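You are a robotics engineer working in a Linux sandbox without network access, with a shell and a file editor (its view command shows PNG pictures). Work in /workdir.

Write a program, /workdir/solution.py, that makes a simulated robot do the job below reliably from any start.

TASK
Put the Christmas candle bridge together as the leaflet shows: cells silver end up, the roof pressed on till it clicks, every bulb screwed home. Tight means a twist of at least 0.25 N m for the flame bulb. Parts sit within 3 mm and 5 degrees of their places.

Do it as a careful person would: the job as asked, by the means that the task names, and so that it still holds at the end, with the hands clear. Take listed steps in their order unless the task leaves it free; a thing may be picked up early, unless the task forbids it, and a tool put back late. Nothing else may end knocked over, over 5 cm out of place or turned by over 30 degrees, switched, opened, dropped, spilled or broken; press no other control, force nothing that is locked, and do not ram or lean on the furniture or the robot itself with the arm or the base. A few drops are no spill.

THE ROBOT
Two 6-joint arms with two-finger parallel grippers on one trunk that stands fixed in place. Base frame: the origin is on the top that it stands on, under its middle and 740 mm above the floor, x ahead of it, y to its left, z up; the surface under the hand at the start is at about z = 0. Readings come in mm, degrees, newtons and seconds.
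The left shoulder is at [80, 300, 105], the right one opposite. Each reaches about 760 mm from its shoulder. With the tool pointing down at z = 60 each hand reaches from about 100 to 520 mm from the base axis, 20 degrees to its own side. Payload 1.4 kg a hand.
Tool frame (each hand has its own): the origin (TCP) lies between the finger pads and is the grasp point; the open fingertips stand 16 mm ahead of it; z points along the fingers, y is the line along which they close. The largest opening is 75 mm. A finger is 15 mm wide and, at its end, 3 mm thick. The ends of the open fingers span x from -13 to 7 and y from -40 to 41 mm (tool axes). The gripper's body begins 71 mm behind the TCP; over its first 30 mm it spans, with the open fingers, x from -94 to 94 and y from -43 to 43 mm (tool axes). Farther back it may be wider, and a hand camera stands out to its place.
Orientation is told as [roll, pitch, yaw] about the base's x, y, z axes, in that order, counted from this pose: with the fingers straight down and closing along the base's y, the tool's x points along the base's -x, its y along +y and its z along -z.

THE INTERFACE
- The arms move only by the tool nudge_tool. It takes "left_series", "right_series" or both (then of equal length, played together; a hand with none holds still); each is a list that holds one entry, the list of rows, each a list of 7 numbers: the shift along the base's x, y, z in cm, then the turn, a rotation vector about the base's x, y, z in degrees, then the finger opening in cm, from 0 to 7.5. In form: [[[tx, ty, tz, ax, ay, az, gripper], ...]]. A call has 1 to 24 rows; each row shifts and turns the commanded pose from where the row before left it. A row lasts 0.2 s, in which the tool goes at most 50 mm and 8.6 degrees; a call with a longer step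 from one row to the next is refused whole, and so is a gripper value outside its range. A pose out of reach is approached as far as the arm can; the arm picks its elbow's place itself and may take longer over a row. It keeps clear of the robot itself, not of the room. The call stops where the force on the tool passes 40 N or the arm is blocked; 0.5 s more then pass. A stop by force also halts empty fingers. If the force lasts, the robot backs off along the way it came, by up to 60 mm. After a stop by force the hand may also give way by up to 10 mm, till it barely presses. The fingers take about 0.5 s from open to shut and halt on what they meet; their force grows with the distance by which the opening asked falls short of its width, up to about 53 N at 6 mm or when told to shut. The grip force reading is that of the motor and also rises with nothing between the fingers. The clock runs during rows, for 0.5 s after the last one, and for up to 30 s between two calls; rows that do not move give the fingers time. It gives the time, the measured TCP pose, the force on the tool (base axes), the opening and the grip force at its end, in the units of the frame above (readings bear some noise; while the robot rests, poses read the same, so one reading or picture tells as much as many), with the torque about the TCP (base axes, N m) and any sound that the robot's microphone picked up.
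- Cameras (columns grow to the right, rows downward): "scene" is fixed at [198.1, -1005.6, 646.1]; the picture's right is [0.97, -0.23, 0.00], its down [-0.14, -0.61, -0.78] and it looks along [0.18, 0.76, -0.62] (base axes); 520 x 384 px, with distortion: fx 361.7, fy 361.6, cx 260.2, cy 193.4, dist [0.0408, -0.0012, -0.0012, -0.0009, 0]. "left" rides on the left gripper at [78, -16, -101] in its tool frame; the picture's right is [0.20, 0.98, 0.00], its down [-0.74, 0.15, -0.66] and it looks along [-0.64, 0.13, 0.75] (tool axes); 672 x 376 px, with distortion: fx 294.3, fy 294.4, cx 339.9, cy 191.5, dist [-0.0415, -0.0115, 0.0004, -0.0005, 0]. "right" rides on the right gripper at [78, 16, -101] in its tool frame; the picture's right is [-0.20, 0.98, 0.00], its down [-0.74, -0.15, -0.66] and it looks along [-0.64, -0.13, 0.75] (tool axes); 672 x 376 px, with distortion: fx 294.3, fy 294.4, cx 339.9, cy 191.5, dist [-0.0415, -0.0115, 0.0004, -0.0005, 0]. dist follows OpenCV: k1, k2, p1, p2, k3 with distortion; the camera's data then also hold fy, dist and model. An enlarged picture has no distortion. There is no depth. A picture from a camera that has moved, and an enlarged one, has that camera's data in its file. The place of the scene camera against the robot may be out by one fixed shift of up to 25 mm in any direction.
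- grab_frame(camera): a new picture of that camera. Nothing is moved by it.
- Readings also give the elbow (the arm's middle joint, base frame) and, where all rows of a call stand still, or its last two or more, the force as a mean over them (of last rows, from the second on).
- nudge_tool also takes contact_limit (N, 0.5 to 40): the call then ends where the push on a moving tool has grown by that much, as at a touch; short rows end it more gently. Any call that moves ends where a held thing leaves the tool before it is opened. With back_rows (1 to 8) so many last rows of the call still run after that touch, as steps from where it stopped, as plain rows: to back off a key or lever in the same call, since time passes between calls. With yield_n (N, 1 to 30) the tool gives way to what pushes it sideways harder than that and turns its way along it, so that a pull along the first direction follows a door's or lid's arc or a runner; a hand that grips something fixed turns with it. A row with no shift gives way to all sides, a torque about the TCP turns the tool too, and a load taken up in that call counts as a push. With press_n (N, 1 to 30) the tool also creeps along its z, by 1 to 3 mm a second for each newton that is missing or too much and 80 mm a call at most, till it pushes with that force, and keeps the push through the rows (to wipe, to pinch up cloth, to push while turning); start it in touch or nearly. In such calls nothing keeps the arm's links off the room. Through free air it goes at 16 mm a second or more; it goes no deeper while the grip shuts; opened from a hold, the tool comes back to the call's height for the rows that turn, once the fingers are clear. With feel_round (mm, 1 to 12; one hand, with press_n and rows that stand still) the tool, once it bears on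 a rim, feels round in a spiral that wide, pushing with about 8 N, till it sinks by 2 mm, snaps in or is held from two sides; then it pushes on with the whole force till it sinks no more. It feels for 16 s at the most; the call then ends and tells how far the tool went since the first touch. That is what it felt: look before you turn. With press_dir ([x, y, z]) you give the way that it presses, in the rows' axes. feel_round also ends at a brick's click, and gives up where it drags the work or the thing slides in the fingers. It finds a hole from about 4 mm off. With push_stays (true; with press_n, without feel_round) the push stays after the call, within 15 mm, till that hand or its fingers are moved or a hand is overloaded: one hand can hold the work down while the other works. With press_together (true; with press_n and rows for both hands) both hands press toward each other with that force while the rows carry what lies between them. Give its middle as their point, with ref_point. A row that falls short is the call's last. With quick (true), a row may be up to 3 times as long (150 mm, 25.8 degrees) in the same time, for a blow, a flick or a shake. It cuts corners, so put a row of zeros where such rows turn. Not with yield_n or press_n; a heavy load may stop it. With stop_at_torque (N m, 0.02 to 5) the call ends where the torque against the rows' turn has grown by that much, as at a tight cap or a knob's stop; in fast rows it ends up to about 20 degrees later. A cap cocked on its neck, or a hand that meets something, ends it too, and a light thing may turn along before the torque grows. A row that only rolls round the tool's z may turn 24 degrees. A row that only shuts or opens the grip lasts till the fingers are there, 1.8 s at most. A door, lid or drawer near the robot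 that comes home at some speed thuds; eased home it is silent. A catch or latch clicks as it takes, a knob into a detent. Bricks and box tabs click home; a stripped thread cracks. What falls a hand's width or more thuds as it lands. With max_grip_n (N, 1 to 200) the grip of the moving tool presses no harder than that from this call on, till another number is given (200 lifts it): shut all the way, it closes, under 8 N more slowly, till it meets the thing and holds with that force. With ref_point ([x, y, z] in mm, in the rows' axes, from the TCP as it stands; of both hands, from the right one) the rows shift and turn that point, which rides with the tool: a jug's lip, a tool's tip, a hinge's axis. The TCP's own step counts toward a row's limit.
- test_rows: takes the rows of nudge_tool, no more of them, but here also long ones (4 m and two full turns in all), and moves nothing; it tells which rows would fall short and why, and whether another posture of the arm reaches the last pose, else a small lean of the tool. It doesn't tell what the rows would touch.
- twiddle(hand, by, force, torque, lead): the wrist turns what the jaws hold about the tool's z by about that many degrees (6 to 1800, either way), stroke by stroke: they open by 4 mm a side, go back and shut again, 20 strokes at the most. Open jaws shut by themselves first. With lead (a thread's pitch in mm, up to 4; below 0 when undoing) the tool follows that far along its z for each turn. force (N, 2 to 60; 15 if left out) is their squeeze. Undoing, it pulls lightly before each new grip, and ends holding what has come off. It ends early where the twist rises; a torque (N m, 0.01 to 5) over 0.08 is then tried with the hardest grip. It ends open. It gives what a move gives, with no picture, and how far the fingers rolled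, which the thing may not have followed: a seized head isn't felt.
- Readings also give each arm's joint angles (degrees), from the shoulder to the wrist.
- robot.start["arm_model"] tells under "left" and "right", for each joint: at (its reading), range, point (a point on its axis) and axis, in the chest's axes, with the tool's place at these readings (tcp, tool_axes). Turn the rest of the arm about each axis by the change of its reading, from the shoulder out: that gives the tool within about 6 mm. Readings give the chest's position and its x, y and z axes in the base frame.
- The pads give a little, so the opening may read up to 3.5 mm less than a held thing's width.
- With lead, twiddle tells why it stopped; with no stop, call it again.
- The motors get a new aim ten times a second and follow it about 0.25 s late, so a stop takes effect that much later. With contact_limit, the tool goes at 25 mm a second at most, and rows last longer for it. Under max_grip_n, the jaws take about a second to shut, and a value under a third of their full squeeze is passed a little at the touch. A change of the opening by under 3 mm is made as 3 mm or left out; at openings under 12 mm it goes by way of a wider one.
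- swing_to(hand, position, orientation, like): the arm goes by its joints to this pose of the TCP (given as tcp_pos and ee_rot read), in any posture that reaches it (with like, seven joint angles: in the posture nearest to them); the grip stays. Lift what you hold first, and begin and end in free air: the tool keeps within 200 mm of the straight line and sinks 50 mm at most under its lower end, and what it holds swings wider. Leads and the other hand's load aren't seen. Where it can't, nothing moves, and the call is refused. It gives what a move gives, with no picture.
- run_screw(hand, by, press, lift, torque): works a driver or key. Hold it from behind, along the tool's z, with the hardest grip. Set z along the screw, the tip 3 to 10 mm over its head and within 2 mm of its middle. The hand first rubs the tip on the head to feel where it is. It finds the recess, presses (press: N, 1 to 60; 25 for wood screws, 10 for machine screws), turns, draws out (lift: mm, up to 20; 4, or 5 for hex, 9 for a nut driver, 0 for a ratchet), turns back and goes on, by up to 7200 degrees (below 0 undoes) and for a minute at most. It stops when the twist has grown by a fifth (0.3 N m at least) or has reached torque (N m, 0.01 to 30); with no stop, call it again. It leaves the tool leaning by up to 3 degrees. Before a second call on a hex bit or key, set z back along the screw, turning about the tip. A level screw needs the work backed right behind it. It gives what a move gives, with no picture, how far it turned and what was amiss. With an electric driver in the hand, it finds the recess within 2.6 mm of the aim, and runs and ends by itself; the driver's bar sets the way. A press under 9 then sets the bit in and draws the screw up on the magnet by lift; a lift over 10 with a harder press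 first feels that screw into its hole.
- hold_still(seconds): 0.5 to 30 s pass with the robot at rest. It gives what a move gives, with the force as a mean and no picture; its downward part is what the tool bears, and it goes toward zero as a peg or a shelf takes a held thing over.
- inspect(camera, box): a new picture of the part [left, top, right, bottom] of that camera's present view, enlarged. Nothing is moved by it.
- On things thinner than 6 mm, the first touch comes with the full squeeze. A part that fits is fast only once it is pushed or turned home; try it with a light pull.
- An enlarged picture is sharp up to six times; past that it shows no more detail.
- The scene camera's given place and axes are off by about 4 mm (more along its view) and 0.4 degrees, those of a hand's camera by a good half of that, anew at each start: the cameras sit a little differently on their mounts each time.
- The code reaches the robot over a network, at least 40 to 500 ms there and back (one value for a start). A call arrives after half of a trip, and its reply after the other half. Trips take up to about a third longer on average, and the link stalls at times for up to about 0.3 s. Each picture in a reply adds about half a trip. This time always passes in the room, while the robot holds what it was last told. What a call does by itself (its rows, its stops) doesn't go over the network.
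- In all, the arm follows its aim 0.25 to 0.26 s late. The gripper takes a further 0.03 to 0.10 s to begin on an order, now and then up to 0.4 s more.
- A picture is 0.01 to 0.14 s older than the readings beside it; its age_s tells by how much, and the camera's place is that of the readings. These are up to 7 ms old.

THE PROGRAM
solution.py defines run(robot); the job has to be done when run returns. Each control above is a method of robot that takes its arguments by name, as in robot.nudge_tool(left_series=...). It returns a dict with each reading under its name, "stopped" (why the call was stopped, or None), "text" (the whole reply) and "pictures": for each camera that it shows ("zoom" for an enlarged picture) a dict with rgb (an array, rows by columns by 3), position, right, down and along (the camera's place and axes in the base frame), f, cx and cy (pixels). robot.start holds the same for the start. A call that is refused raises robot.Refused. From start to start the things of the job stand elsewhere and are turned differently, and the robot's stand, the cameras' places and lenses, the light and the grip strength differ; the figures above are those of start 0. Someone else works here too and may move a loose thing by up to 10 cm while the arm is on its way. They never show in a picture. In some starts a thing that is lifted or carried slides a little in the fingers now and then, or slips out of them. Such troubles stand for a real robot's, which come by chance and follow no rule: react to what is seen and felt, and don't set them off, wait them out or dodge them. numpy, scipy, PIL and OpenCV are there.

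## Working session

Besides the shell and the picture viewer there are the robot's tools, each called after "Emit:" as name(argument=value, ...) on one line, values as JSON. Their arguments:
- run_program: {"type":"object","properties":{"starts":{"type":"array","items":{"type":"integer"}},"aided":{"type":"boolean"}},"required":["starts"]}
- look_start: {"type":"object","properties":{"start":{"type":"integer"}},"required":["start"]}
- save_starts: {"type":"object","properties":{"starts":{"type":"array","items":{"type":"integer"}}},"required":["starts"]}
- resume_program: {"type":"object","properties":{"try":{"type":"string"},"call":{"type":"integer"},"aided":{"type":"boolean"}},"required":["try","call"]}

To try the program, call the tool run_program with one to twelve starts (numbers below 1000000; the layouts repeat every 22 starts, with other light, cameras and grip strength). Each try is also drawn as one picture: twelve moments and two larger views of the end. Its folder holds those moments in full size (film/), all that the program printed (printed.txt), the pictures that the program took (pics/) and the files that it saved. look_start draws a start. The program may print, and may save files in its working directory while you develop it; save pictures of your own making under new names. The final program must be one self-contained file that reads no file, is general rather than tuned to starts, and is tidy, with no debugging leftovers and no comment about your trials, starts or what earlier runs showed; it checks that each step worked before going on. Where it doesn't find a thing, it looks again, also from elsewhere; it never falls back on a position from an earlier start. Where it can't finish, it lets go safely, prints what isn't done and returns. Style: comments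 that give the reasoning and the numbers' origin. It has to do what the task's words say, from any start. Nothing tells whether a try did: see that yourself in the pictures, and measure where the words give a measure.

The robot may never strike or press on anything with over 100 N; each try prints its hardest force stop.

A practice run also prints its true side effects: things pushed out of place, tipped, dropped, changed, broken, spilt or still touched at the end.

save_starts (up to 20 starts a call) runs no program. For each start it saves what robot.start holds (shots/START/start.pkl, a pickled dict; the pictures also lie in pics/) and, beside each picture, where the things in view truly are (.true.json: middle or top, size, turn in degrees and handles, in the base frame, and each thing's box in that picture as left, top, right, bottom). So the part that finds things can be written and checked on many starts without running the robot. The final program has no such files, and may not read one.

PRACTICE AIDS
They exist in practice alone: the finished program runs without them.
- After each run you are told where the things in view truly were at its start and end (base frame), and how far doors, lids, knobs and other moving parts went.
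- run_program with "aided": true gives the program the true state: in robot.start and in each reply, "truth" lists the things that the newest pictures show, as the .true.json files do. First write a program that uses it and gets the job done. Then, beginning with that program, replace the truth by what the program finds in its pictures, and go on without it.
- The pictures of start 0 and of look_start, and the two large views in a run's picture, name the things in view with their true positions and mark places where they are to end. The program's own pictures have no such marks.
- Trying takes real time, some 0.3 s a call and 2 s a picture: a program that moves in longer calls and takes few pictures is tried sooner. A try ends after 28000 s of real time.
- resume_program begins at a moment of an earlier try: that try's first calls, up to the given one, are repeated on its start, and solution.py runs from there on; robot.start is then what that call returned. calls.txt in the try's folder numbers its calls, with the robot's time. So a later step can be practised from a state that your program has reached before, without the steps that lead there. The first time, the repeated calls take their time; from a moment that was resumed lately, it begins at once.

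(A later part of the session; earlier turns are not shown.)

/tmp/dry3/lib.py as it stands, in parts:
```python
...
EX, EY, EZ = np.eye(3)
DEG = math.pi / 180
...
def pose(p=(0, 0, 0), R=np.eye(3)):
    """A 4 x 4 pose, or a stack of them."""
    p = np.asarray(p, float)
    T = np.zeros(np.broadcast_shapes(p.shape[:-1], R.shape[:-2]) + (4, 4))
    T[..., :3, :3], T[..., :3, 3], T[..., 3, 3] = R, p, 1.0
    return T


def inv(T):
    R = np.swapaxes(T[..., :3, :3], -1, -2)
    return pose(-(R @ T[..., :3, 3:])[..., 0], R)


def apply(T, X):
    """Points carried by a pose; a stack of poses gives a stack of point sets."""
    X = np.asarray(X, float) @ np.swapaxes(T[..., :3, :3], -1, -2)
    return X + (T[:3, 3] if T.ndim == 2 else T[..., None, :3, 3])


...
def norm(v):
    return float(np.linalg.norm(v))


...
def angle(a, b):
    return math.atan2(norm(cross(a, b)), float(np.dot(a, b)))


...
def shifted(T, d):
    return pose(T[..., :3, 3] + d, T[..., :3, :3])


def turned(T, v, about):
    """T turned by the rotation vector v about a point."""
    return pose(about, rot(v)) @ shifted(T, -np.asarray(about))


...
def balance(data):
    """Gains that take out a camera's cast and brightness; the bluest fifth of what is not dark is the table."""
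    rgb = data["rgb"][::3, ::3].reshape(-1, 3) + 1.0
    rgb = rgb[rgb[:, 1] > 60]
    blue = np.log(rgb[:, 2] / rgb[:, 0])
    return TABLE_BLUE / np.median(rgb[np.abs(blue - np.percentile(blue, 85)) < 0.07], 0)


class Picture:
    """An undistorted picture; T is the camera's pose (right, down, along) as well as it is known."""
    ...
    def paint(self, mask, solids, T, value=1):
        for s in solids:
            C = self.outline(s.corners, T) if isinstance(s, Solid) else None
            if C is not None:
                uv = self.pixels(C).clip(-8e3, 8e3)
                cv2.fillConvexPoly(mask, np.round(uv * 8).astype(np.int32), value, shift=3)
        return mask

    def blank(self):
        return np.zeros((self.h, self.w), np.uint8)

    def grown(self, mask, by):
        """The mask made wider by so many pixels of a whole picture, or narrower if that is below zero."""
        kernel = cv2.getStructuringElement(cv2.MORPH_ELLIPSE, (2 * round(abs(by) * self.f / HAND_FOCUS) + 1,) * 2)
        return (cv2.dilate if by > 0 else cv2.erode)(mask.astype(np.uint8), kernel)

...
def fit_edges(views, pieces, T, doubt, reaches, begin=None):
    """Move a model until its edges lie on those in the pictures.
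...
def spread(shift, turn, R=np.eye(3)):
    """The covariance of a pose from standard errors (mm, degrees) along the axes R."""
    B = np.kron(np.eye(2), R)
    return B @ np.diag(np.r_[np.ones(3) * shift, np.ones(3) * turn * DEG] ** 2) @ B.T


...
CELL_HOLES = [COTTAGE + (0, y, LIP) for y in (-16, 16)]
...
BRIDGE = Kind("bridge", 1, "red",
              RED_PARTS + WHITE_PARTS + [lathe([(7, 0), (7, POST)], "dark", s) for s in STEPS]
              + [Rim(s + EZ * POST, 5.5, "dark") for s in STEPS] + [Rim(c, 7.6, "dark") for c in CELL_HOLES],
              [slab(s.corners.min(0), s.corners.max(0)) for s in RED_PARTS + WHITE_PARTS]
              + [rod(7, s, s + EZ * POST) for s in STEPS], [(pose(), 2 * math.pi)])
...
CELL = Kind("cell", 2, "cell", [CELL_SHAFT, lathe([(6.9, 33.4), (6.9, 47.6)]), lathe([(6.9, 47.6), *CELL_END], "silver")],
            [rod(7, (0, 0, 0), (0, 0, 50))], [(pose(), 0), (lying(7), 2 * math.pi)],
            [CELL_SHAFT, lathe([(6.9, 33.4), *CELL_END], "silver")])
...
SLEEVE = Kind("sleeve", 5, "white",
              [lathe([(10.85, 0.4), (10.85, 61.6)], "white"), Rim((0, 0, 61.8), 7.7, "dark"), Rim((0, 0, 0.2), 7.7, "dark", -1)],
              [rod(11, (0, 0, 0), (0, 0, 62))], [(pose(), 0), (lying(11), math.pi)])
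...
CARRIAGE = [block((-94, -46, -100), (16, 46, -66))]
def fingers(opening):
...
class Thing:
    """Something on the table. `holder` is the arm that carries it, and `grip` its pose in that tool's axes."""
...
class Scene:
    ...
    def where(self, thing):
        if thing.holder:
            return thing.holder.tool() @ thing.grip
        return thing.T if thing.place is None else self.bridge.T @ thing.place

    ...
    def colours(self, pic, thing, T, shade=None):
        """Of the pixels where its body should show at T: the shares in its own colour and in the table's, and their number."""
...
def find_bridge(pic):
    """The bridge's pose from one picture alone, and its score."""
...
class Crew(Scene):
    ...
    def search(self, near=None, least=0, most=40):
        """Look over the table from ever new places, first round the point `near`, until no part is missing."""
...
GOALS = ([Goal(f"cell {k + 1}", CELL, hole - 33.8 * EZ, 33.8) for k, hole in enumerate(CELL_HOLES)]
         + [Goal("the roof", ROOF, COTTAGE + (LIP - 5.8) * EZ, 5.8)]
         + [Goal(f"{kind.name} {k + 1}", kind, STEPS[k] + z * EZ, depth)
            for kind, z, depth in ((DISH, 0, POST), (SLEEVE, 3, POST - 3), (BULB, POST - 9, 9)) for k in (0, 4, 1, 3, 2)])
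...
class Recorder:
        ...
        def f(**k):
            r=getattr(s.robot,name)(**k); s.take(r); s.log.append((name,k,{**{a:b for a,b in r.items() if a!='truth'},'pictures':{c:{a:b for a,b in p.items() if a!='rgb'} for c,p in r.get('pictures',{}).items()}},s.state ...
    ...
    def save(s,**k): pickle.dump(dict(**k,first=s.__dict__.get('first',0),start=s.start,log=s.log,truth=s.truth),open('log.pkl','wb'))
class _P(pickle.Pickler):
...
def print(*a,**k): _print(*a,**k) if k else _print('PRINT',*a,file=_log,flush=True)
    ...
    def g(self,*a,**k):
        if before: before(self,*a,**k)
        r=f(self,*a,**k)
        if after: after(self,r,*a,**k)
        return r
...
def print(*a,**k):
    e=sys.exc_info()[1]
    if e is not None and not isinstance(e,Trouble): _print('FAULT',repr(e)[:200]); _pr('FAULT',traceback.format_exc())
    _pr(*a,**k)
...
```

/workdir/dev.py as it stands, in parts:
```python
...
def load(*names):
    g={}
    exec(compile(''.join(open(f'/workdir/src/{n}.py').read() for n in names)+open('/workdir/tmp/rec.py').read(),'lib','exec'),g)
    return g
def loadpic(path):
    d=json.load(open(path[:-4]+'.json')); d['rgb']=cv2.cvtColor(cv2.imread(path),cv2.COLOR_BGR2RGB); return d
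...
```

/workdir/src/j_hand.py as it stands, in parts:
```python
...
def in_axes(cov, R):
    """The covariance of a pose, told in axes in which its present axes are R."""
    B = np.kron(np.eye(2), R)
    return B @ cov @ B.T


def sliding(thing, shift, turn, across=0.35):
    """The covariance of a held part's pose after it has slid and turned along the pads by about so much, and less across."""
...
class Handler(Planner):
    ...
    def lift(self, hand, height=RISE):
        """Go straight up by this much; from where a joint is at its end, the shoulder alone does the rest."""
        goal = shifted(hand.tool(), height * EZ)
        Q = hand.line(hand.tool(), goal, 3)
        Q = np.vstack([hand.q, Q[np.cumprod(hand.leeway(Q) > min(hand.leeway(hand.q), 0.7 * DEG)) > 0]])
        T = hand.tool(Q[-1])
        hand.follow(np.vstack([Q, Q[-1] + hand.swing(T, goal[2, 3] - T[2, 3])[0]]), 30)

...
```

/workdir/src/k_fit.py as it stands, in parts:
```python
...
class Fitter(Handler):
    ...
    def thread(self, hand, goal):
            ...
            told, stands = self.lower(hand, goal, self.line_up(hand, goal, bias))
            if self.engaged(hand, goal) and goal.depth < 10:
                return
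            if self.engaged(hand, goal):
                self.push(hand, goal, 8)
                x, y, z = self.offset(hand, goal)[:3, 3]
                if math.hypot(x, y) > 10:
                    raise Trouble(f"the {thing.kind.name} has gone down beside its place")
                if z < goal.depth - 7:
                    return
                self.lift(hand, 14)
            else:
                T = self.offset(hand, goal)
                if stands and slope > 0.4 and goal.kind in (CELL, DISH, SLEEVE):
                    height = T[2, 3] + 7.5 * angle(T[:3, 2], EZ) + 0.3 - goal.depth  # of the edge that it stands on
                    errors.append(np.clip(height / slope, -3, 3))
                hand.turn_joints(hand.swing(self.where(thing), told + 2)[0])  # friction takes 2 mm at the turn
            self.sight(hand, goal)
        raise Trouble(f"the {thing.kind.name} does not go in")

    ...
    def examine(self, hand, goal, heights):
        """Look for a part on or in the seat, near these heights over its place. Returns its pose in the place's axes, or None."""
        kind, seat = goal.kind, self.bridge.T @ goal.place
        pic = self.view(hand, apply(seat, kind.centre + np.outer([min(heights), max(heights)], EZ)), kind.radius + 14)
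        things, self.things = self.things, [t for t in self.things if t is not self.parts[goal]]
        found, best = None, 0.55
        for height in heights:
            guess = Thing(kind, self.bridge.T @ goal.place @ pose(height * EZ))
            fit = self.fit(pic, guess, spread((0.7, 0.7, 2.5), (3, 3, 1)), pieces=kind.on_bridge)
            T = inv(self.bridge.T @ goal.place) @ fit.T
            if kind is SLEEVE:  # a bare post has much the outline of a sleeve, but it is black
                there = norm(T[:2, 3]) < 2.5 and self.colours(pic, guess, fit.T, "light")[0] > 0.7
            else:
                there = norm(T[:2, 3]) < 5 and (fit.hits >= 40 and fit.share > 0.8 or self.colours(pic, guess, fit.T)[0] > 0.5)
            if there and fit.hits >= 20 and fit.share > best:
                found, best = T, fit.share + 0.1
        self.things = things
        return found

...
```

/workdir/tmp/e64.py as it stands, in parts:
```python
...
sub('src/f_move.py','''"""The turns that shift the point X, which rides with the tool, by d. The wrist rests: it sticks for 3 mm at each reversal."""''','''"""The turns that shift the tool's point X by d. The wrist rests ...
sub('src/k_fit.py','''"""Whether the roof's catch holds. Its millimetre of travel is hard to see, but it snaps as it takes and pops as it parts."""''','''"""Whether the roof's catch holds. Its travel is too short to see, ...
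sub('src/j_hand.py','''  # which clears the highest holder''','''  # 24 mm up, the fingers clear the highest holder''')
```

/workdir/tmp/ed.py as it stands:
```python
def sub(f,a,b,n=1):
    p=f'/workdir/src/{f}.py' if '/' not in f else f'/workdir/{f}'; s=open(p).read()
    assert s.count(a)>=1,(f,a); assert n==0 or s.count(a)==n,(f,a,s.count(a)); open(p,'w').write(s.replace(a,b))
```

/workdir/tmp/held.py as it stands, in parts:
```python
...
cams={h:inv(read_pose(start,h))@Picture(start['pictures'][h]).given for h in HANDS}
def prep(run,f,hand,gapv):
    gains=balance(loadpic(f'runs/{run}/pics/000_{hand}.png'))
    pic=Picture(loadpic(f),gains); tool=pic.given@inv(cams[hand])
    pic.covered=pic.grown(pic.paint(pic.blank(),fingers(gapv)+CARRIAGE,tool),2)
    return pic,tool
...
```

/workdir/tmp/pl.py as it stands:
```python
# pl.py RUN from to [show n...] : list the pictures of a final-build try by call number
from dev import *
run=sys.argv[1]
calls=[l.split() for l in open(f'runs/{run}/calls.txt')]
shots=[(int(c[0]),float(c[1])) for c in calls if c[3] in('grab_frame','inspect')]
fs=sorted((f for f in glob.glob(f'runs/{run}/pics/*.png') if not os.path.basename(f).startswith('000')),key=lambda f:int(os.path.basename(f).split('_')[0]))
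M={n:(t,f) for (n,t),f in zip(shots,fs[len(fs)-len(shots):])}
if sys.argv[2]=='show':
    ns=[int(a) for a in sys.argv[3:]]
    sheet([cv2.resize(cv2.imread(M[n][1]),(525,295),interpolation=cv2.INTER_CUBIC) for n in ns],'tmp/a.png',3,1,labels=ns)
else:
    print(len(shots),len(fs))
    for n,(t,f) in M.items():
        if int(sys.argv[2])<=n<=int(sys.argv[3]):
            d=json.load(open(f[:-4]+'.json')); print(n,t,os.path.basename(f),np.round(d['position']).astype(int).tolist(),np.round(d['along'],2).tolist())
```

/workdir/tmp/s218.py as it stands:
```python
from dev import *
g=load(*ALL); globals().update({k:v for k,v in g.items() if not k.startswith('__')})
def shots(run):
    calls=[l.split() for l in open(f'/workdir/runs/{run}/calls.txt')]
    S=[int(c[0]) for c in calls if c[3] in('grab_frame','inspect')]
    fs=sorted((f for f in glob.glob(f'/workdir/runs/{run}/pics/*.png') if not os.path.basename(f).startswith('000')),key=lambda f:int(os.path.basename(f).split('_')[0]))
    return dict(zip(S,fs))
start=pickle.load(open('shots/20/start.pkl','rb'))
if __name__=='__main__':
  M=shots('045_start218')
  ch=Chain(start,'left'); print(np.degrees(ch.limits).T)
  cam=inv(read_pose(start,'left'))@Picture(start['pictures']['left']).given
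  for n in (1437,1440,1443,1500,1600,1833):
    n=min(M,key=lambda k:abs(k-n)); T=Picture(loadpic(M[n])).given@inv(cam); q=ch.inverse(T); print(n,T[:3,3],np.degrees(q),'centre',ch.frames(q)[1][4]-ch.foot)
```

```bash
cd /workdir && cat > tmp/held2.py <<'E'
from held import *
import sys,time
R=[r for r in pickle.load(open('tmp/held.pkl','rb')) if r[2]>=0.88*r[3]]
J=object.__new__(Job); J.things=[]; J.leaflet=None; J.hands=[]; J.bridge=Thing(BRIDGE,pose((5000,0,0)))
J.without_bridge=lambda p:p
def watch(self,hand,pic,extra,enough2=0.88):
    thing, tool = hand.load, hand.tool()
    straight, best, n = thing.kind in (CELL, SLEEVE), None, 0
    across = 0.04 if straight else 0.35
    for shift, turn, out, tip, enough in ((0.15, 0.4, 0, 0, 1), (2.5, 6, 0, 0, 1), (6, 16, 0, 0, 0.8),
                                          *[(8, 12, out, 0, 0.8) for out in (8, 16) if straight],
                                          *[(8, 12, out, tip, enough2) for out,tip in extra],
                                          (2.5, 6, 0, 4, 0.9), (2.5, 6, 0, -4, 0.9)):
        if best is None or best[0].share < enough:
            n+=1
            S = in_axes(thing.grip_doubt + sliding(thing, shift, turn, across if shift > 1 else 0.35), tool[:3, :3])
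            if abs(tip)==4:
                near = apply(best[0].T, thing.kind.centre) + tool[:3, 0] * thing.hold.width / 2
                fit = self.fit(pic, thing, S, turned(best[0].T, tool[:3, 1] * tip * DEG, near), widest=5)
            else:
                T=self.where(thing)
                fit = self.fit(pic, thing, S, turned(T @ pose(-out * EZ),tool[:3,1]*tip*DEG,apply(T,thing.hold.point)) if out or tip else None)
            if best is None or fit.share > best[0].share + 0.08 and fit.hits > best[0].hits + 5:
                best = fit, S
    return best[0],n
VAR={'old':([],0),'A':([(-8,0)],.88),'B':([(-8,0),(0,12),(0,-12)],.88),'C':([(-8,0),(-6,12),(6,-12),(6,12),(-6,-12)],.88),
     'D':([(-6,12),(6,-12),(6,12),(-6,-12)],.88),'E':([(-8,0),(-6,12),(6,-12),(6,12),(-6,-12),(0,12),(0,-12)],.88)}
def job(i):
    c,G,hits,total=R[i]; run,f,hand,gapv,kind,lean,h=c; K=CELL if kind=='cell' else SLEEVE
    gains=balance(loadpic(f'runs/{run}/pics/000_{hand}.png'))
    pic=Picture(loadpic(f),gains); tool=pic.given@inv(cams[hand]); y=apply(G,h*EZ)[1]; tool=tool@pose(y*EY); G=shifted(G,-y*EY)
    pic.covered=pic.grown(pic.paint(pic.blank(),fingers(gapv)+CARRIAGE,tool),2)
    rng=np.random.default_rng(i); out=[]
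    for k in range(14 if K is CELL else 5):
        P=turned(G,EY*rng.normal()*(4 if k%3 else 9)*DEG,apply(G,h*EZ)); P=shifted(P,rng.normal(size=3)*(2.2,0.3,2.8))
        if k%4==3: P=P@pose(rng.uniform(0,12)*EZ)
        row={}
        for name,(extra,en) in VAR.items():
            th=Thing(K,pose()); th.grip=P; th.hold=types.SimpleNamespace(point=h*EZ,width=14 if K is CELL else 21.6); th.grip_doubt=sliding(th,1.0,3)
            th.holder=hd=types.SimpleNamespace(load=th,tool=lambda:tool)
            fit,n=watch(J,hd,pic,extra,en); g=inv(tool)@fit.T
            row[name]=(np.degrees(angle(g[:3,2],G[:3,2])),norm(g[:3,3]-G[:3,3]),fit.share,n)
        out.append((kind,run,row))
    return out
if __name__=='__main__':
    res=[o for r in mp.Pool().map(job,range(len(R))) for o in r]
    pickle.dump(res,open('tmp/held2.pkl','wb'))
    for kind in ('cell','sleeve'):
        for name in VAR:
            a=np.array([row[name] for k,_,row in res if k==kind]); bad=(a[:,0]>5)|(a[:,1]>4)
            print(kind,name,len(a),'bad',bad.sum(),'bad accepted',(bad&(a[:,2]>.55)).sum(),'very bad',((a[:,0]>8)|(a[:,1]>6)).sum(),'fits',a[:,3].mean().round(1),'shares of bad',np.sort(a[bad,2]).round(2)[-12:])
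E
time ./py tmp/held2.py
```

```text
cell old 322 bad 76 bad accepted 69 very bad 55 fits 3.5 shares of bad [0.84 0.85 0.85 0.85 0.85 0.86 0.86 0.88 0.88 0.88 0.89 0.97]
cell A 322 bad 50 bad accepted 50 very bad 31 fits 3.7 shares of bad [0.85 0.85 0.85 0.85 0.86 0.86 0.88 0.88 0.88 0.88 0.89 0.97]
cell B 322 bad 25 bad accepted 25 very bad 16 fits 3.9 shares of bad [0.81 0.82 0.82 0.83 0.85 0.85 0.86 0.88 0.88 0.88 0.89 0.97]
cell C 322 bad 29 bad accepted 29 very bad 17 fits 4.4 shares of bad [0.81 0.81 0.82 0.84 0.85 0.85 0.86 0.88 0.88 0.88 0.89 0.97]
cell D 322 bad 33 bad accepted 33 very bad 20 fits 4.2 shares of bad [0.81 0.81 0.82 0.84 0.85 0.85 0.86 0.88 0.88 0.88 0.89 0.97]
cell E 322 bad 18 bad accepted 18 very bad 11 fits 4.6 shares of bad [0.79 0.81 0.81 0.81 0.82 0.85 0.86 0.88 0.88 0.88 0.89 0.97]
sleeve old 305 bad 43 bad accepted 38 very bad 28 fits 2.8 shares of bad [0.77 0.84 0.85 0.88 0.88 0.9  0.9  0.93 0.93 0.93 0.97 1.  ]
sleeve A 305 bad 25 bad accepted 24 very bad 17 fits 2.8 shares of bad [0.77 0.77 0.85 0.88 0.9  0.9  0.93 0.93 0.93 0.94 0.97 1.  ]
sleeve B 305 bad 17 bad accepted 16 very bad 10 fits 2.9 shares of bad [0.71 0.76 0.85 0.88 0.9  0.9  0.93 0.93 0.93 0.94 0.97 1.  ]
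sleeve C 305 bad 13 bad accepted 13 very bad 7 fits 2.9 shares of bad [0.68 0.88 0.9  0.9  0.93 0.93 0.93 0.94 0.95 0.97 1.   1.  ]
sleeve D 305 bad 12 bad accepted 12 very bad 6 fits 2.9 shares of bad [0.67 0.88 0.9  0.9  0.93 0.93 0.93 0.95 0.95 0.97 1.   1.  ]
sleeve E 305 bad 13 bad accepted 13 very bad 7 fits 3.0 shares of bad [0.68 0.88 0.9  0.9  0.93 0.93 0.93 0.94 0.95 0.97 1.   1.  ]
real	0m46.341s
user	1m30.514s
sys	0m0.115s
```

```bash
cd /workdir && python3 - <<'E'
s=open('tmp/held2.py').read()
a=s.index('def watch'); b=s.index('def job')
s=s[:a]+'''def watch(self,hand,pic,extra,opt):
    thing, tool = hand.load, hand.tool()
    straight, best, n = thing.kind in (CELL, SLEEVE), None, 0
    across = 0.04 if straight else 0.35
    for shift, turn, out, tip, enough in ((0.15, 0.4, 0, 0, 1), (2.5, 6, 0, 0, 1), (6, 16, 0, 0, 0.8),
                                          *[(8, 12, out, 0, 0.8) for out in (8, 16) if straight and opt['old']],
                                          (2.5, 6, 0, 4, 0.9), (2.5, 6, 0, -4, 0.9)):
        if best is None or best[0].share < enough:
            n+=1
            S = in_axes(thing.grip_doubt + sliding(thing, shift, turn, across if shift > 1 else 0.35), tool[:3, :3])
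            if abs(tip)==4:
                near = apply(best[0].T, thing.kind.centre) + tool[:3, 0] * thing.hold.width / 2
                fit = self.fit(pic, thing, S, turned(best[0].T, tool[:3, 1] * tip * DEG, near), widest=5)
            else:
                T=self.where(thing)
                fit = self.fit(pic, thing, S, T @ pose(-out * EZ) if out else None)
            if best is None or fit.share > best[0].share + 0.08 and fit.hits > best[0].hits + 5:
                best = fit, S
    if extra and best[0].share<opt['en']:
        S = in_axes(thing.grip_doubt + sliding(thing, 8, 14, across), tool[:3, :3]); T=self.where(thing)
        fits=[self.fit(pic, thing, S, turned(T @ pose(-out * EZ),tool[:3,1]*tip*DEG,apply(T,thing.hold.point))) for out,tip in extra]
        n+=len(fits)
        fit=max(fits,key=lambda f:f.hits-0.6*f.total)
        if fit.share>max(opt['min'],best[0].share+opt['m']) and fit.hits>best[0].hits+5: best=fit,S
    return best[0],n
G1=[(o,t) for o in (-8,0,8,16) for t in (-12,0,12)]
G2=[(o,t) for o in (-7,0,7,14) for t in (-16,-8,0,8,16)]
VAR={'old':([],dict(old=1)),'A':(G1,dict(old=1,en=.9,min=.85,m=.08)),'B':(G1,dict(old=0,en=.9,min=.8,m=.08)),'C':(G2,dict(old=0,en=.9,min=.8,m=.08)),
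     'D':(G2,dict(old=0,en=.9,min=.85,m=.05))}
'''+s[b:]
open('tmp/held3.py','w').write(s)
E
time ./py tmp/held3.py
```

```text
cell old 322 bad 76 bad accepted 69 very bad 55 fits 3.5 shares of bad [0.84 0.85 0.85 0.85 0.85 0.86 0.86 0.88 0.88 0.88 0.89 0.97]
cell A 322 bad 18 bad accepted 16 very bad 9 fits 7.8 shares of bad [0.79 0.79 0.81 0.81 0.82 0.83 0.85 0.86 0.88 0.88 0.89 0.97]
cell B 322 bad 16 bad accepted 15 very bad 8 fits 8.8 shares of bad [0.79 0.79 0.81 0.81 0.82 0.82 0.83 0.85 0.86 0.88 0.89 0.97]
cell C 322 bad 12 bad accepted 11 very bad 8 fits 12.5 shares of bad [0.43 0.69 0.79 0.79 0.81 0.81 0.85 0.86 0.87 0.88 0.89 0.97]
cell D 322 bad 7 bad accepted 6 very bad 4 fits 12.5 shares of bad [0.43 0.69 0.85 0.87 0.88 0.89 0.97]
sleeve old 305 bad 43 bad accepted 38 very bad 28 fits 2.8 shares of bad [0.77 0.84 0.85 0.88 0.88 0.9  0.9  0.93 0.93 0.93 0.97 1.  ]
sleeve A 305 bad 10 bad accepted 10 very bad 6 fits 5.0 shares of bad [0.65 0.88 0.9  0.9  0.93 0.93 0.93 0.97 1.   1.  ]
sleeve B 305 bad 11 bad accepted 11 very bad 6 fits 5.7 shares of bad [0.65 0.88 0.9  0.91 0.93 0.93 0.93 0.96 0.97 1.   1.  ]
sleeve C 305 bad 10 bad accepted 10 very bad 6 fits 7.8 shares of bad [0.65 0.88 0.88 0.9  0.93 0.93 0.93 0.97 1.   1.  ]
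sleeve D 305 bad 10 bad accepted 10 very bad 6 fits 7.8 shares of bad [0.65 0.88 0.9  0.93 0.93 0.93 0.96 0.97 1.   1.  ]
real	1m21.001s
user	2m37.023s
sys	0m0.075s
```

```bash
cd /workdir && grep -h "examine cell" runs/0[34]*/dev.txt | awk '{split($5,a,"/"); printf "%d/%d %.2f %s %s %s\n",a[1],a[2],a[1]/(a[2]+1e-9),$7,$8,$9}' | sort -k2 -n | head -40; grep -h "examine cell" runs/0[34]*/dev.txt | wc -l
```

```text
31/45 0.69 [-0.3, 0.1, -1.3]
50/71 0.70 [0.2, -0.4, -0.4]
54/74 0.73 [-0.2, -0.1, 0.7]
32/43 0.74 [-0.3, 0.1, -1.5]
53/72 0.74 [-0.7, -0.1, 0.1]
33/44 0.75 [-0.2, 0.0, -1.7]
55/72 0.76 [-0.6, -0.3, 0.2]
34/44 0.77 [-0.3, -0.0, -1.0]
35/45 0.78 [-0.2, -0.0, -0.6]
56/72 0.78 [-0.4, 0.3, 1.0]
58/74 0.78 [-0.1, -0.1, 0.9]
34/43 0.79 [-0.2, -0.0, -1.5]
55/70 0.79 [-0.3, -0.1, 0.2]
36/45 0.80 [-0.5, 0.1, -1.5]
37/46 0.80 [-0.3, -0.0, 0.0]
57/71 0.80 [-0.3, -0.1, 0.8]
57/70 0.81 [-0.3, 0.1, 0.7]
57/70 0.81 [-0.5, 0.2, 1.1]
37/45 0.82 [-0.4, 0.1, -1.4]
35/42 0.83 [-0.1, -0.1, -2.0]
60/72 0.83 [-0.3, -0.1, 0.2]
62/75 0.83 [0.3, -0.4, 1.0]
64/77 0.83 [0.1, 0.1, 1.5]
61/73 0.84 [0.1, -0.1, 0.5]
61/72 0.85 [-0.2, 0.2, 0.6]
61/72 0.85 [-0.3, -0.1, 0.9]
62/73 0.85 [-0.1, -0.2, 1.0]
62/73 0.85 [-0.2, -0.0, 1.2]
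62/73 0.85 [-0.2, -0.3, 0.4]
61/71 0.86 [-0.0, -0.1, 0.3]
62/72 0.86 [-0.1, -0.2, 0.4]
62/72 0.86 [-0.3, 0.1, 1.2]
62/72 0.86 [-0.4, 0.1, 0.9]
62/72 0.86 [0.2, -0.2, 0.6]
63/73 0.86 [0.0, -0.3, 0.3]
63/72 0.87 [0.1, -0.2, 1.4]
63/72 0.87 [0.2, -0.2, -0.3]
66/76 0.87 [0.2, -0.2, 1.4]
64/73 0.88 [-0.2, -0.2, 0.6]
65/74 0.88 [-0.5, -0.0, 1.4]
78
```

```bash
cd /workdir && ./py - <<'E'
from s218 import *
from PIL import Image
import re
ims=[]
for run in ('046_start217','046_start218','046_start220','046_start222','043_start100','043_start105'):
    M=shots(run)
    for l in open(f'runs/{run}/dev.txt'):
        m=re.search(r'\[(\d+)\]\s+examine cell',l)
        if m: ims.append(Image.open(M[int(m.group(1))]).convert('RGB').resize((448,252)))
M=shots('047_start319'); ims+=[Image.open(M[n]).convert('RGB').resize((448,252)) for n in (84,130,132)]
o=Image.new('RGB',(448*4,252*((len(ims)+3)//4)))
for i,im in enumerate(ims): o.paste(im,(448*(i%4),252*(i//4)))
o.save('tmp/a.png')
E
```

```text
(no output)
```

View /workdir/tmp/a.png

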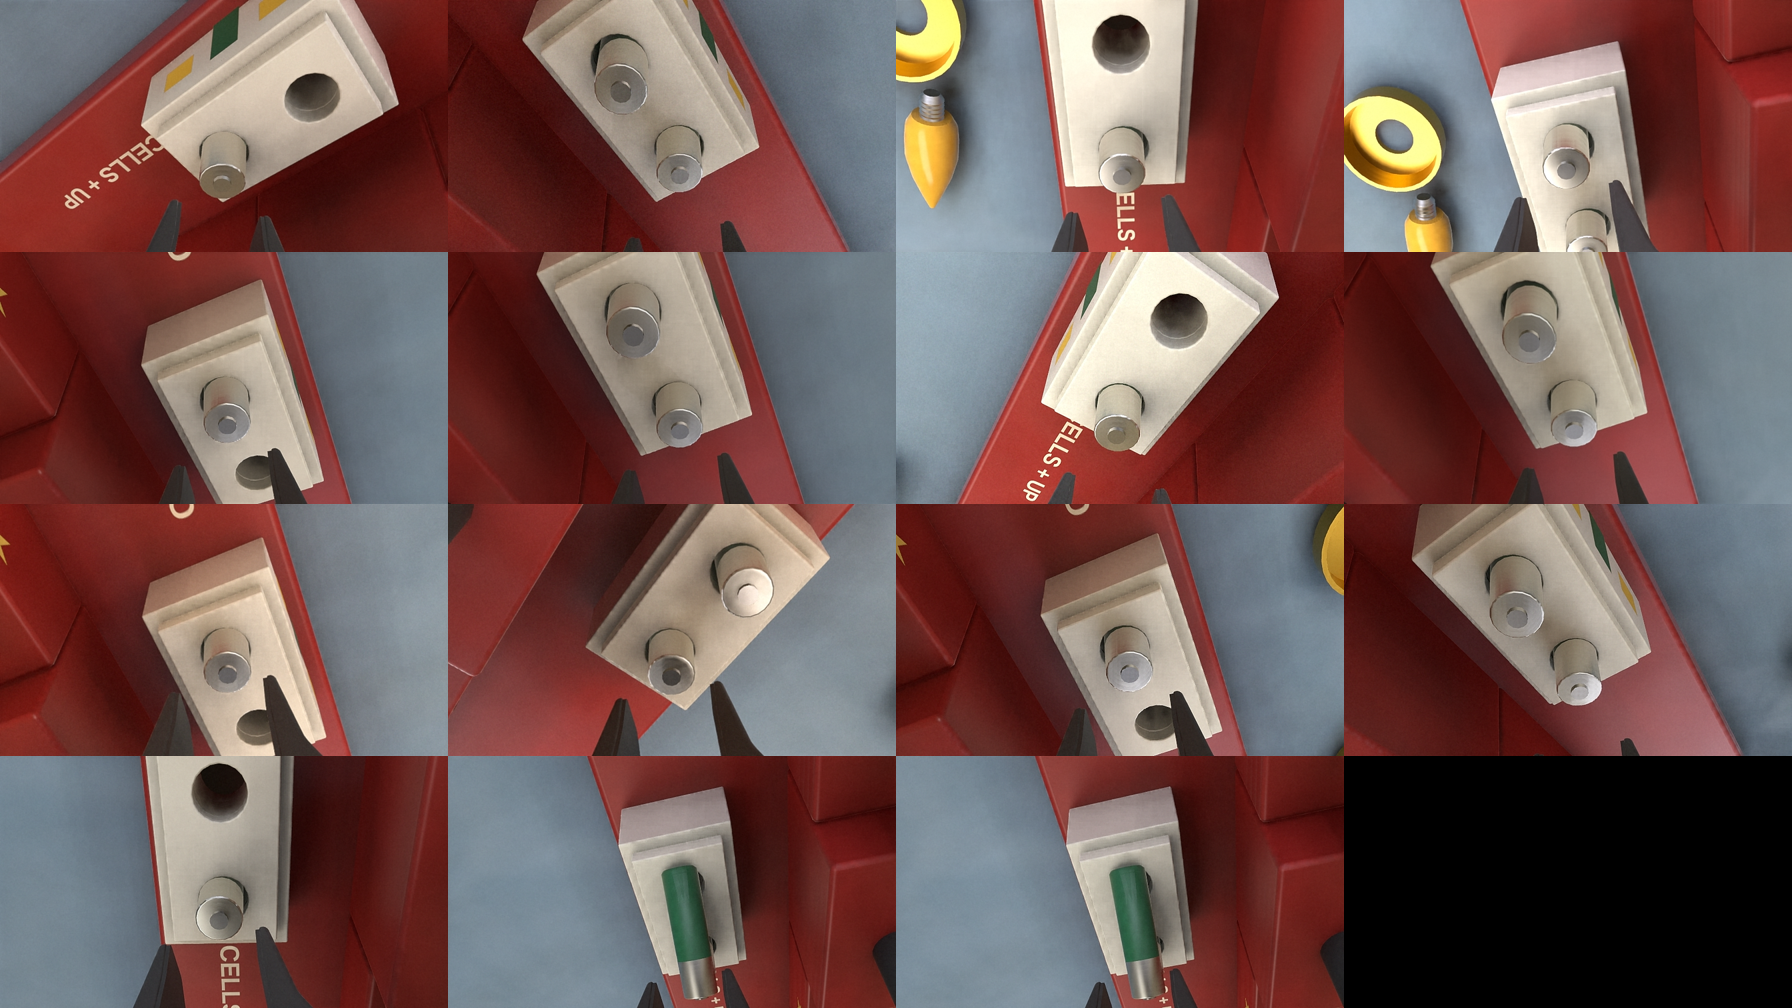

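```bash
cd /workdir && cat > tmp/cellchk.py <<'E'
from held import *
J=object.__new__(Job); J.leaflet=None; J.hands=[]
def one(a):
    run,f,hand,k,label=a
    sc=loadpic(f'runs/{run}/pics/000_scene.png'); T0,_=find_bridge(Picture(sc,balance(sc)))
    pic,tool=prep(run,f,hand,22); best=None
    for dx in (-6,0,6):
      for dy in (-6,0,6):
        for dz in (-8,0,8):
          T=pose(R=T0[:3,:3]); T=shifted(T,tool[:3,3]+(dx,dy,-54+dz)-apply(T,CELL_HOLES[k]))
          r=fit_edges([(pic,[])],BRIDGE.close,T,spread(20,4),(16,16,16,12,8,5,3,2,2))
          if best is None or r.hits-.5*r.total>best.hits-.5*best.total: best=r
    J.bridge=Thing(BRIDGE,best.T); J.things=[J.bridge]; out=[]
    for j in (0,1):
        seat=best.T@GOALS[j].place; guess=Thing(CELL,seat)
        fit=J.fit(pic,guess,spread((0.7,0.7,2.5),(3,3,1)),pieces=CELL.on_bridge); T=inv(seat)@fit.T
        what='EMPTY' if j>k else label if j==k else 'seated'
        out.append(f'{what:7s} {run} bridge {best.hits}/{best.total} {fit.hits}/{fit.total} {fit.share:.2f} {T[:3,3].round(1)} tilt {np.degrees(angle(T[:3,2],EZ)):.1f} '+' '.join(f'{s} {J.colours(pic,guess,fit.T,s)[0]:.2f}' for s in ('cell','green','light')))
    return out
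A=[]
for d in sorted(glob.glob('runs/04[1-6]*/dev.txt')):
    run=d.split('/')[1]; M=shots(run); hand=None
    for l in open(d):
        m=re.search(r'take cell (left|right)',l)
        if m: hand=m.group(1)
        m=re.search(r'\[(\d+)\]\s+examine cell (\d)',l)
        if m and int(m.group(1)) in M: A.append((run,M[int(m.group(1))],hand,int(m.group(2))-1,'seated'))
M=shots('047_start319'); A+=[('047_start319',M[84],'right',0,'seated'),('047_start319',M[132],'right',1,'LYING')]
print('\n'.join(sorted(l for o in mp.Pool().map(one,A) for l in o)))
E
time ./py tmp/cellchk.py
```

```text
EMPTY   041_start91 bridge 331/409 30/94 0.32 [-0.4  0.5  4. ] tilt 2.5 cell 0.77 green 0.00 light 0.85
EMPTY   041_start92 bridge 347/385 17/31 0.55 [ 0.3 -0.1  0.3] tilt 1.0 cell 0.91 green 0.00 light 0.91
EMPTY   042_start102 bridge 345/408 31/88 0.35 [0.1 0.4 3.1] tilt 2.5 cell 0.77 green 0.00 light 0.80
EMPTY   042_start107 bridge 343/396 28/95 0.29 [0.2 0.4 1.9] tilt 1.9 cell 0.90 green 0.00 light 0.94
EMPTY   042_start108 bridge 327/370 31/89 0.35 [0.1 0.3 2.5] tilt 2.0 cell 0.75 green 0.00 light 0.78
EMPTY   042_start123 bridge 341/383 16/24 0.67 [ 0.2 -0.1  0.2] tilt 1.1 cell 1.00 green 0.00 light 1.00
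EMPTY   043_start100 bridge 328/379 17/24 0.71 [ 0.2 -0.1  0.6] tilt 1.4 cell 1.00 green 0.00 light 1.00
EMPTY   043_start105 bridge 337/378 15/24 0.62 [ 0.3 -0.1  0.5] tilt 1.4 cell 1.00 green 0.00 light 1.00
EMPTY   043_start106 bridge 200/356 10/33 0.30 [-0.1 -0.  -0.2] tilt 2.3 cell 0.00 green 0.00 light 0.05
EMPTY   043_start112 bridge 334/407 26/91 0.29 [-0.2  0.3  3.6] tilt 2.8 cell 0.87 green 0.00 light 0.87
EMPTY   046_start217 bridge 262/436 43/88 0.49 [0.2 0.4 3. ] tilt 1.7 cell 0.95 green 0.00 light 0.97
EMPTY   046_start218 bridge 332/372 26/91 0.29 [0.1 0.3 3.2] tilt 2.3 cell 0.69 green 0.00 light 0.72
EMPTY   046_start220 bridge 329/384 13/21 0.62 [ 0.2 -0.1  0.1] tilt 0.9 cell 1.00 green 0.00 light 1.00
EMPTY   046_start222 bridge 92/414 19/90 0.21 [-0.5  0.2  0.9] tilt 3.3 cell 0.32 green 0.00 light 0.32
EMPTY   047_start319 bridge 350/390 45/66 0.68 [-0.   0.3  2. ] tilt 4.2 cell 0.22 green 0.00 light 0.26
LYING   047_start319 bridge 337/407 20/36 0.56 [-0.1  0.  -1.2] tilt 0.8 cell 1.00 green 1.00 light 0.00
seated  041_start91 bridge 330/391 11/11 1.00 [-0.2 -0.1  0.1] tilt 0.3 cell 1.00 green 0.00 light 1.00
seated  041_start91 bridge 330/391 55/71 0.77 [-0.3  0.   0.1] tilt 1.1 cell 1.00 green 0.00 light 1.00
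seated  041_start91 bridge 331/409 62/73 0.85 [-0.1 -0.3  0.7] tilt 2.0 cell 0.94 green 0.00 light 1.00
seated  041_start92 bridge 323/393 39/46 0.85 [-0.3  0.2 -1.6] tilt 0.8 cell 1.00 green 0.00 light 1.00
seated  041_start92 bridge 323/393 58/71 0.82 [-0.1  0.2  0.4] tilt 1.7 cell 0.98 green 0.00 light 1.00
seated  041_start92 bridge 347/385 67/74 0.91 [-0.5  0.3  1. ] tilt 0.6 cell 1.00 green 0.00 light 1.00
seated  042_start102 bridge 316/388 11/12 0.92 [-0.1 -0.   0. ] tilt 0.4 cell 0.80 green 0.00 light 0.80
seated  042_start102 bridge 316/388 59/72 0.82 [-0.4 -0.1  0.3] tilt 0.9 cell 1.00 green 0.00 light 1.00
seated  042_start102 bridge 345/408 61/72 0.85 [-0.2 -0.3  0.6] tilt 1.7 cell 0.94 green 0.00 light 1.00
seated  042_start107 bridge 289/440 41/50 0.82 [-0.3  0.5 -2. ] tilt 2.2 cell 1.00 green 0.00 light 1.00
seated  042_start107 bridge 289/440 68/73 0.93 [-0.4 -0.1  0.2] tilt 1.0 cell 1.00 green 0.00 light 1.00
seated  042_start107 bridge 343/396 50/75 0.67 [0.  0.1 0.1] tilt 1.3 cell 1.00 green 0.00 light 1.00
seated  042_start108 bridge 326/422 38/43 0.88 [-0.   0.3 -2.5] tilt 1.6 cell 0.99 green 0.00 light 1.00
seated  042_start108 bridge 326/422 59/72 0.82 [-0.2  0.2  0.5] tilt 1.1 cell 1.00 green 0.00 light 1.00
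seated  042_start108 bridge 327/370 54/70 0.77 [-0.2 -0.2  0.6] tilt 1.5 cell 0.98 green 0.00 light 1.00
seated  042_start123 bridge 321/408 37/47 0.79 [-0.3  0.3 -1.9] tilt 0.7 cell 1.00 green 0.00 light 1.00
seated  042_start123 bridge 321/408 66/73 0.90 [-0.3  0.1  0.6] tilt 1.1 cell 0.98 green 0.00 light 1.00
seated  042_start123 bridge 341/383 65/72 0.90 [-0.5  0.5  0.7] tilt 1.3 cell 0.93 green 0.00 light 1.00
seated  043_start100 bridge 328/379 58/70 0.83 [-0.2  0.1  0.8] tilt 2.3 cell 0.92 green 0.00 light 1.00
seated  043_start100 bridge 397/477 41/47 0.87 [-0.4 -0.5 -1.5] tilt 1.3 cell 1.00 green 0.00 light 1.00
seated  043_start100 bridge 397/477 63/72 0.88 [-0.3 -0.3  0. ] tilt 1.1 cell 0.80 green 0.00 light 1.00
seated  043_start105 bridge 337/378 68/72 0.94 [-0.4 -0.1  0.7] tilt 1.0 cell 0.97 green 0.00 light 1.00
seated  043_start105 bridge 343/485 69/72 0.96 [-0.7  0.3  0.1] tilt 0.2 cell 1.00 green 0.00 light 1.00
seated  043_start105 bridge 343/485 74/89 0.83 [-1.1  0.4  1.2] tilt 0.9 cell 0.98 green 0.00 light 1.00
seated  043_start106 bridge 145/286 0/46 0.00 [0. 0. 0.] tilt 0.0 cell 0.00 green 0.00 light 0.00
seated  043_start106 bridge 145/286 29/56 0.52 [-0.  -0.3 -0.2] tilt 2.5 cell 0.97 green 0.00 light 1.00
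seated  043_start106 bridge 200/356 64/71 0.90 [ 0.6 -0.3  0.1] tilt 1.3 cell 0.98 green 0.00 light 1.00
seated  043_start112 bridge 316/408 68/72 0.94 [-0.4  0.2  0.2] tilt 0.9 cell 0.94 green 0.00 light 1.00
seated  043_start112 bridge 316/408 75/87 0.86 [-0.5  0.9  1.1] tilt 0.9 cell 1.00 green 0.00 light 1.00
seated  043_start112 bridge 334/407 65/72 0.90 [-0.3 -0.3  0.6] tilt 1.7 cell 1.00 green 0.00 light 1.00
seated  046_start217 bridge 262/436 65/76 0.86 [-0.7 -0.6  1.6] tilt 3.3 cell 0.96 green 0.00 light 1.00
seated  046_start217 bridge 292/422 40/48 0.83 [-0.4  0.5 -2.4] tilt 2.4 cell 0.98 green 0.00 light 1.00
seated  046_start217 bridge 292/422 71/74 0.96 [-0.3  0.2  0.7] tilt 1.6 cell 1.00 green 0.00 light 1.00
seated  046_start218 bridge 252/298 22/26 0.85 [0.  0.  0.1] tilt 1.4 cell 1.00 green 0.00 light 1.00
seated  046_start218 bridge 252/298 35/43 0.81 [-0.  -0.1 -1.9] tilt 1.7 cell 0.98 green 0.00 light 1.00
seated  046_start218 bridge 332/372 66/72 0.92 [-0.1 -0.2  0.9] tilt 1.6 cell 0.98 green 0.00 light 1.00
seated  046_start220 bridge 318/408 64/72 0.89 [-0.4  0.3  0.5] tilt 1.3 cell 1.00 green 0.00 light 1.00
seated  046_start220 bridge 318/408 64/75 0.85 [-0.9 -0.2 -0.1] tilt 0.4 cell 1.00 green 0.00 light 1.00
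seated  046_start220 bridge 329/384 59/72 0.82 [-0.4 -0.   0.8] tilt 1.5 cell 1.00 green 0.00 light 1.00
seated  046_start222 bridge 80/318 30/96 0.31 [ 0.7 -0.7  3.3] tilt 3.4 cell 1.00 green 0.00 light 1.00
seated  046_start222 bridge 80/318 49/54 0.91 [-1.  -0.2 -0.2] tilt 1.6 cell 0.65 green 0.00 light 1.00
seated  046_start222 bridge 92/414 36/48 0.75 [ 0.2 -0.  -1.8] tilt 0.9 cell 1.00 green 0.00 light 1.00
seated  047_start319 bridge 337/407 20/51 0.39 [-0.2  0.  -0.1] tilt 2.9 cell 0.89 green 0.08 light 0.87
seated  047_start319 bridge 350/390 36/42 0.86 [-0.2 -0.1 -1.9] tilt 0.8 cell 0.98 green 0.00 light 1.00
real	0m23.003s
user	0m42.285s
sys	0m0.195s
```

```bash
cd /workdir && cat > tmp/e1.py <<'E'
from ed import sub
sub('src/j_hand.py','''                    best = fit, S
        fit, S = best
''','''                    best = fit, S
        if straight and best[0].share < 0.9:  # tipped by 10 degrees and pushed back, it still suits four edges in five
            S, T = in_axes(thing.grip_doubt + sliding(thing, 8, 14, across), tool[:3, :3]), self.where(thing)
            fit = max((self.fit(pic, thing, S, turned(T @ pose(-out * EZ), tool[:3, 1] * tip * DEG, apply(T, thing.hold.point)))
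                       for out in (-7, 0, 7, 14) for tip in (-16, -8, 0, 8, 16)), key=lambda f: f.hits - 0.6 * f.total)
            if fit.share > max(best[0].share + 0.05, 0.85) and fit.hits > max(best[0].hits + 5, 60):
                best = fit, S
        fit, S = best
''')
sub('src/k_fit.py','''                if z < goal.depth - 7:
                    return
                self.lift(hand, 14)
''','''                if z < goal.depth - 15:  # in its seat it slides freely; less than this may be an error of sight and the arm's give
                    return
                self.lift(hand, max(goal.depth - z + 7, 14))
''')
sub('src/k_fit.py','''            if kind is SLEEVE:  # a bare post has much the outline of a sleeve, but it is black
''','''            # A bare post has much the outline of a sleeve, and an open hole that of a cell's silver end; but they are dark.
            if kind is SLEEVE or kind is CELL and T[2, 3] < 5:
''')
E
PYTHONPATH=tmp python3 tmp/e1.py && awk 'length>132{print FILENAME": "FNR}' src/*; ./py tmp/pl.py 047_start319 0 2000 | awk '{print $1}' | tail -1; grep -n "def \|class " dev.py | head -60
```

```text
1866
5:def load(*names):
9:def loadpic(path):
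11:def overlay(g,pic,items,k=1,others=(),check=True):
21:def draw(g,c,pic,k=1.0):
32:class LazyPic(dict):
33:    def __missing__(s,k):
36:def loadlog(run):
```

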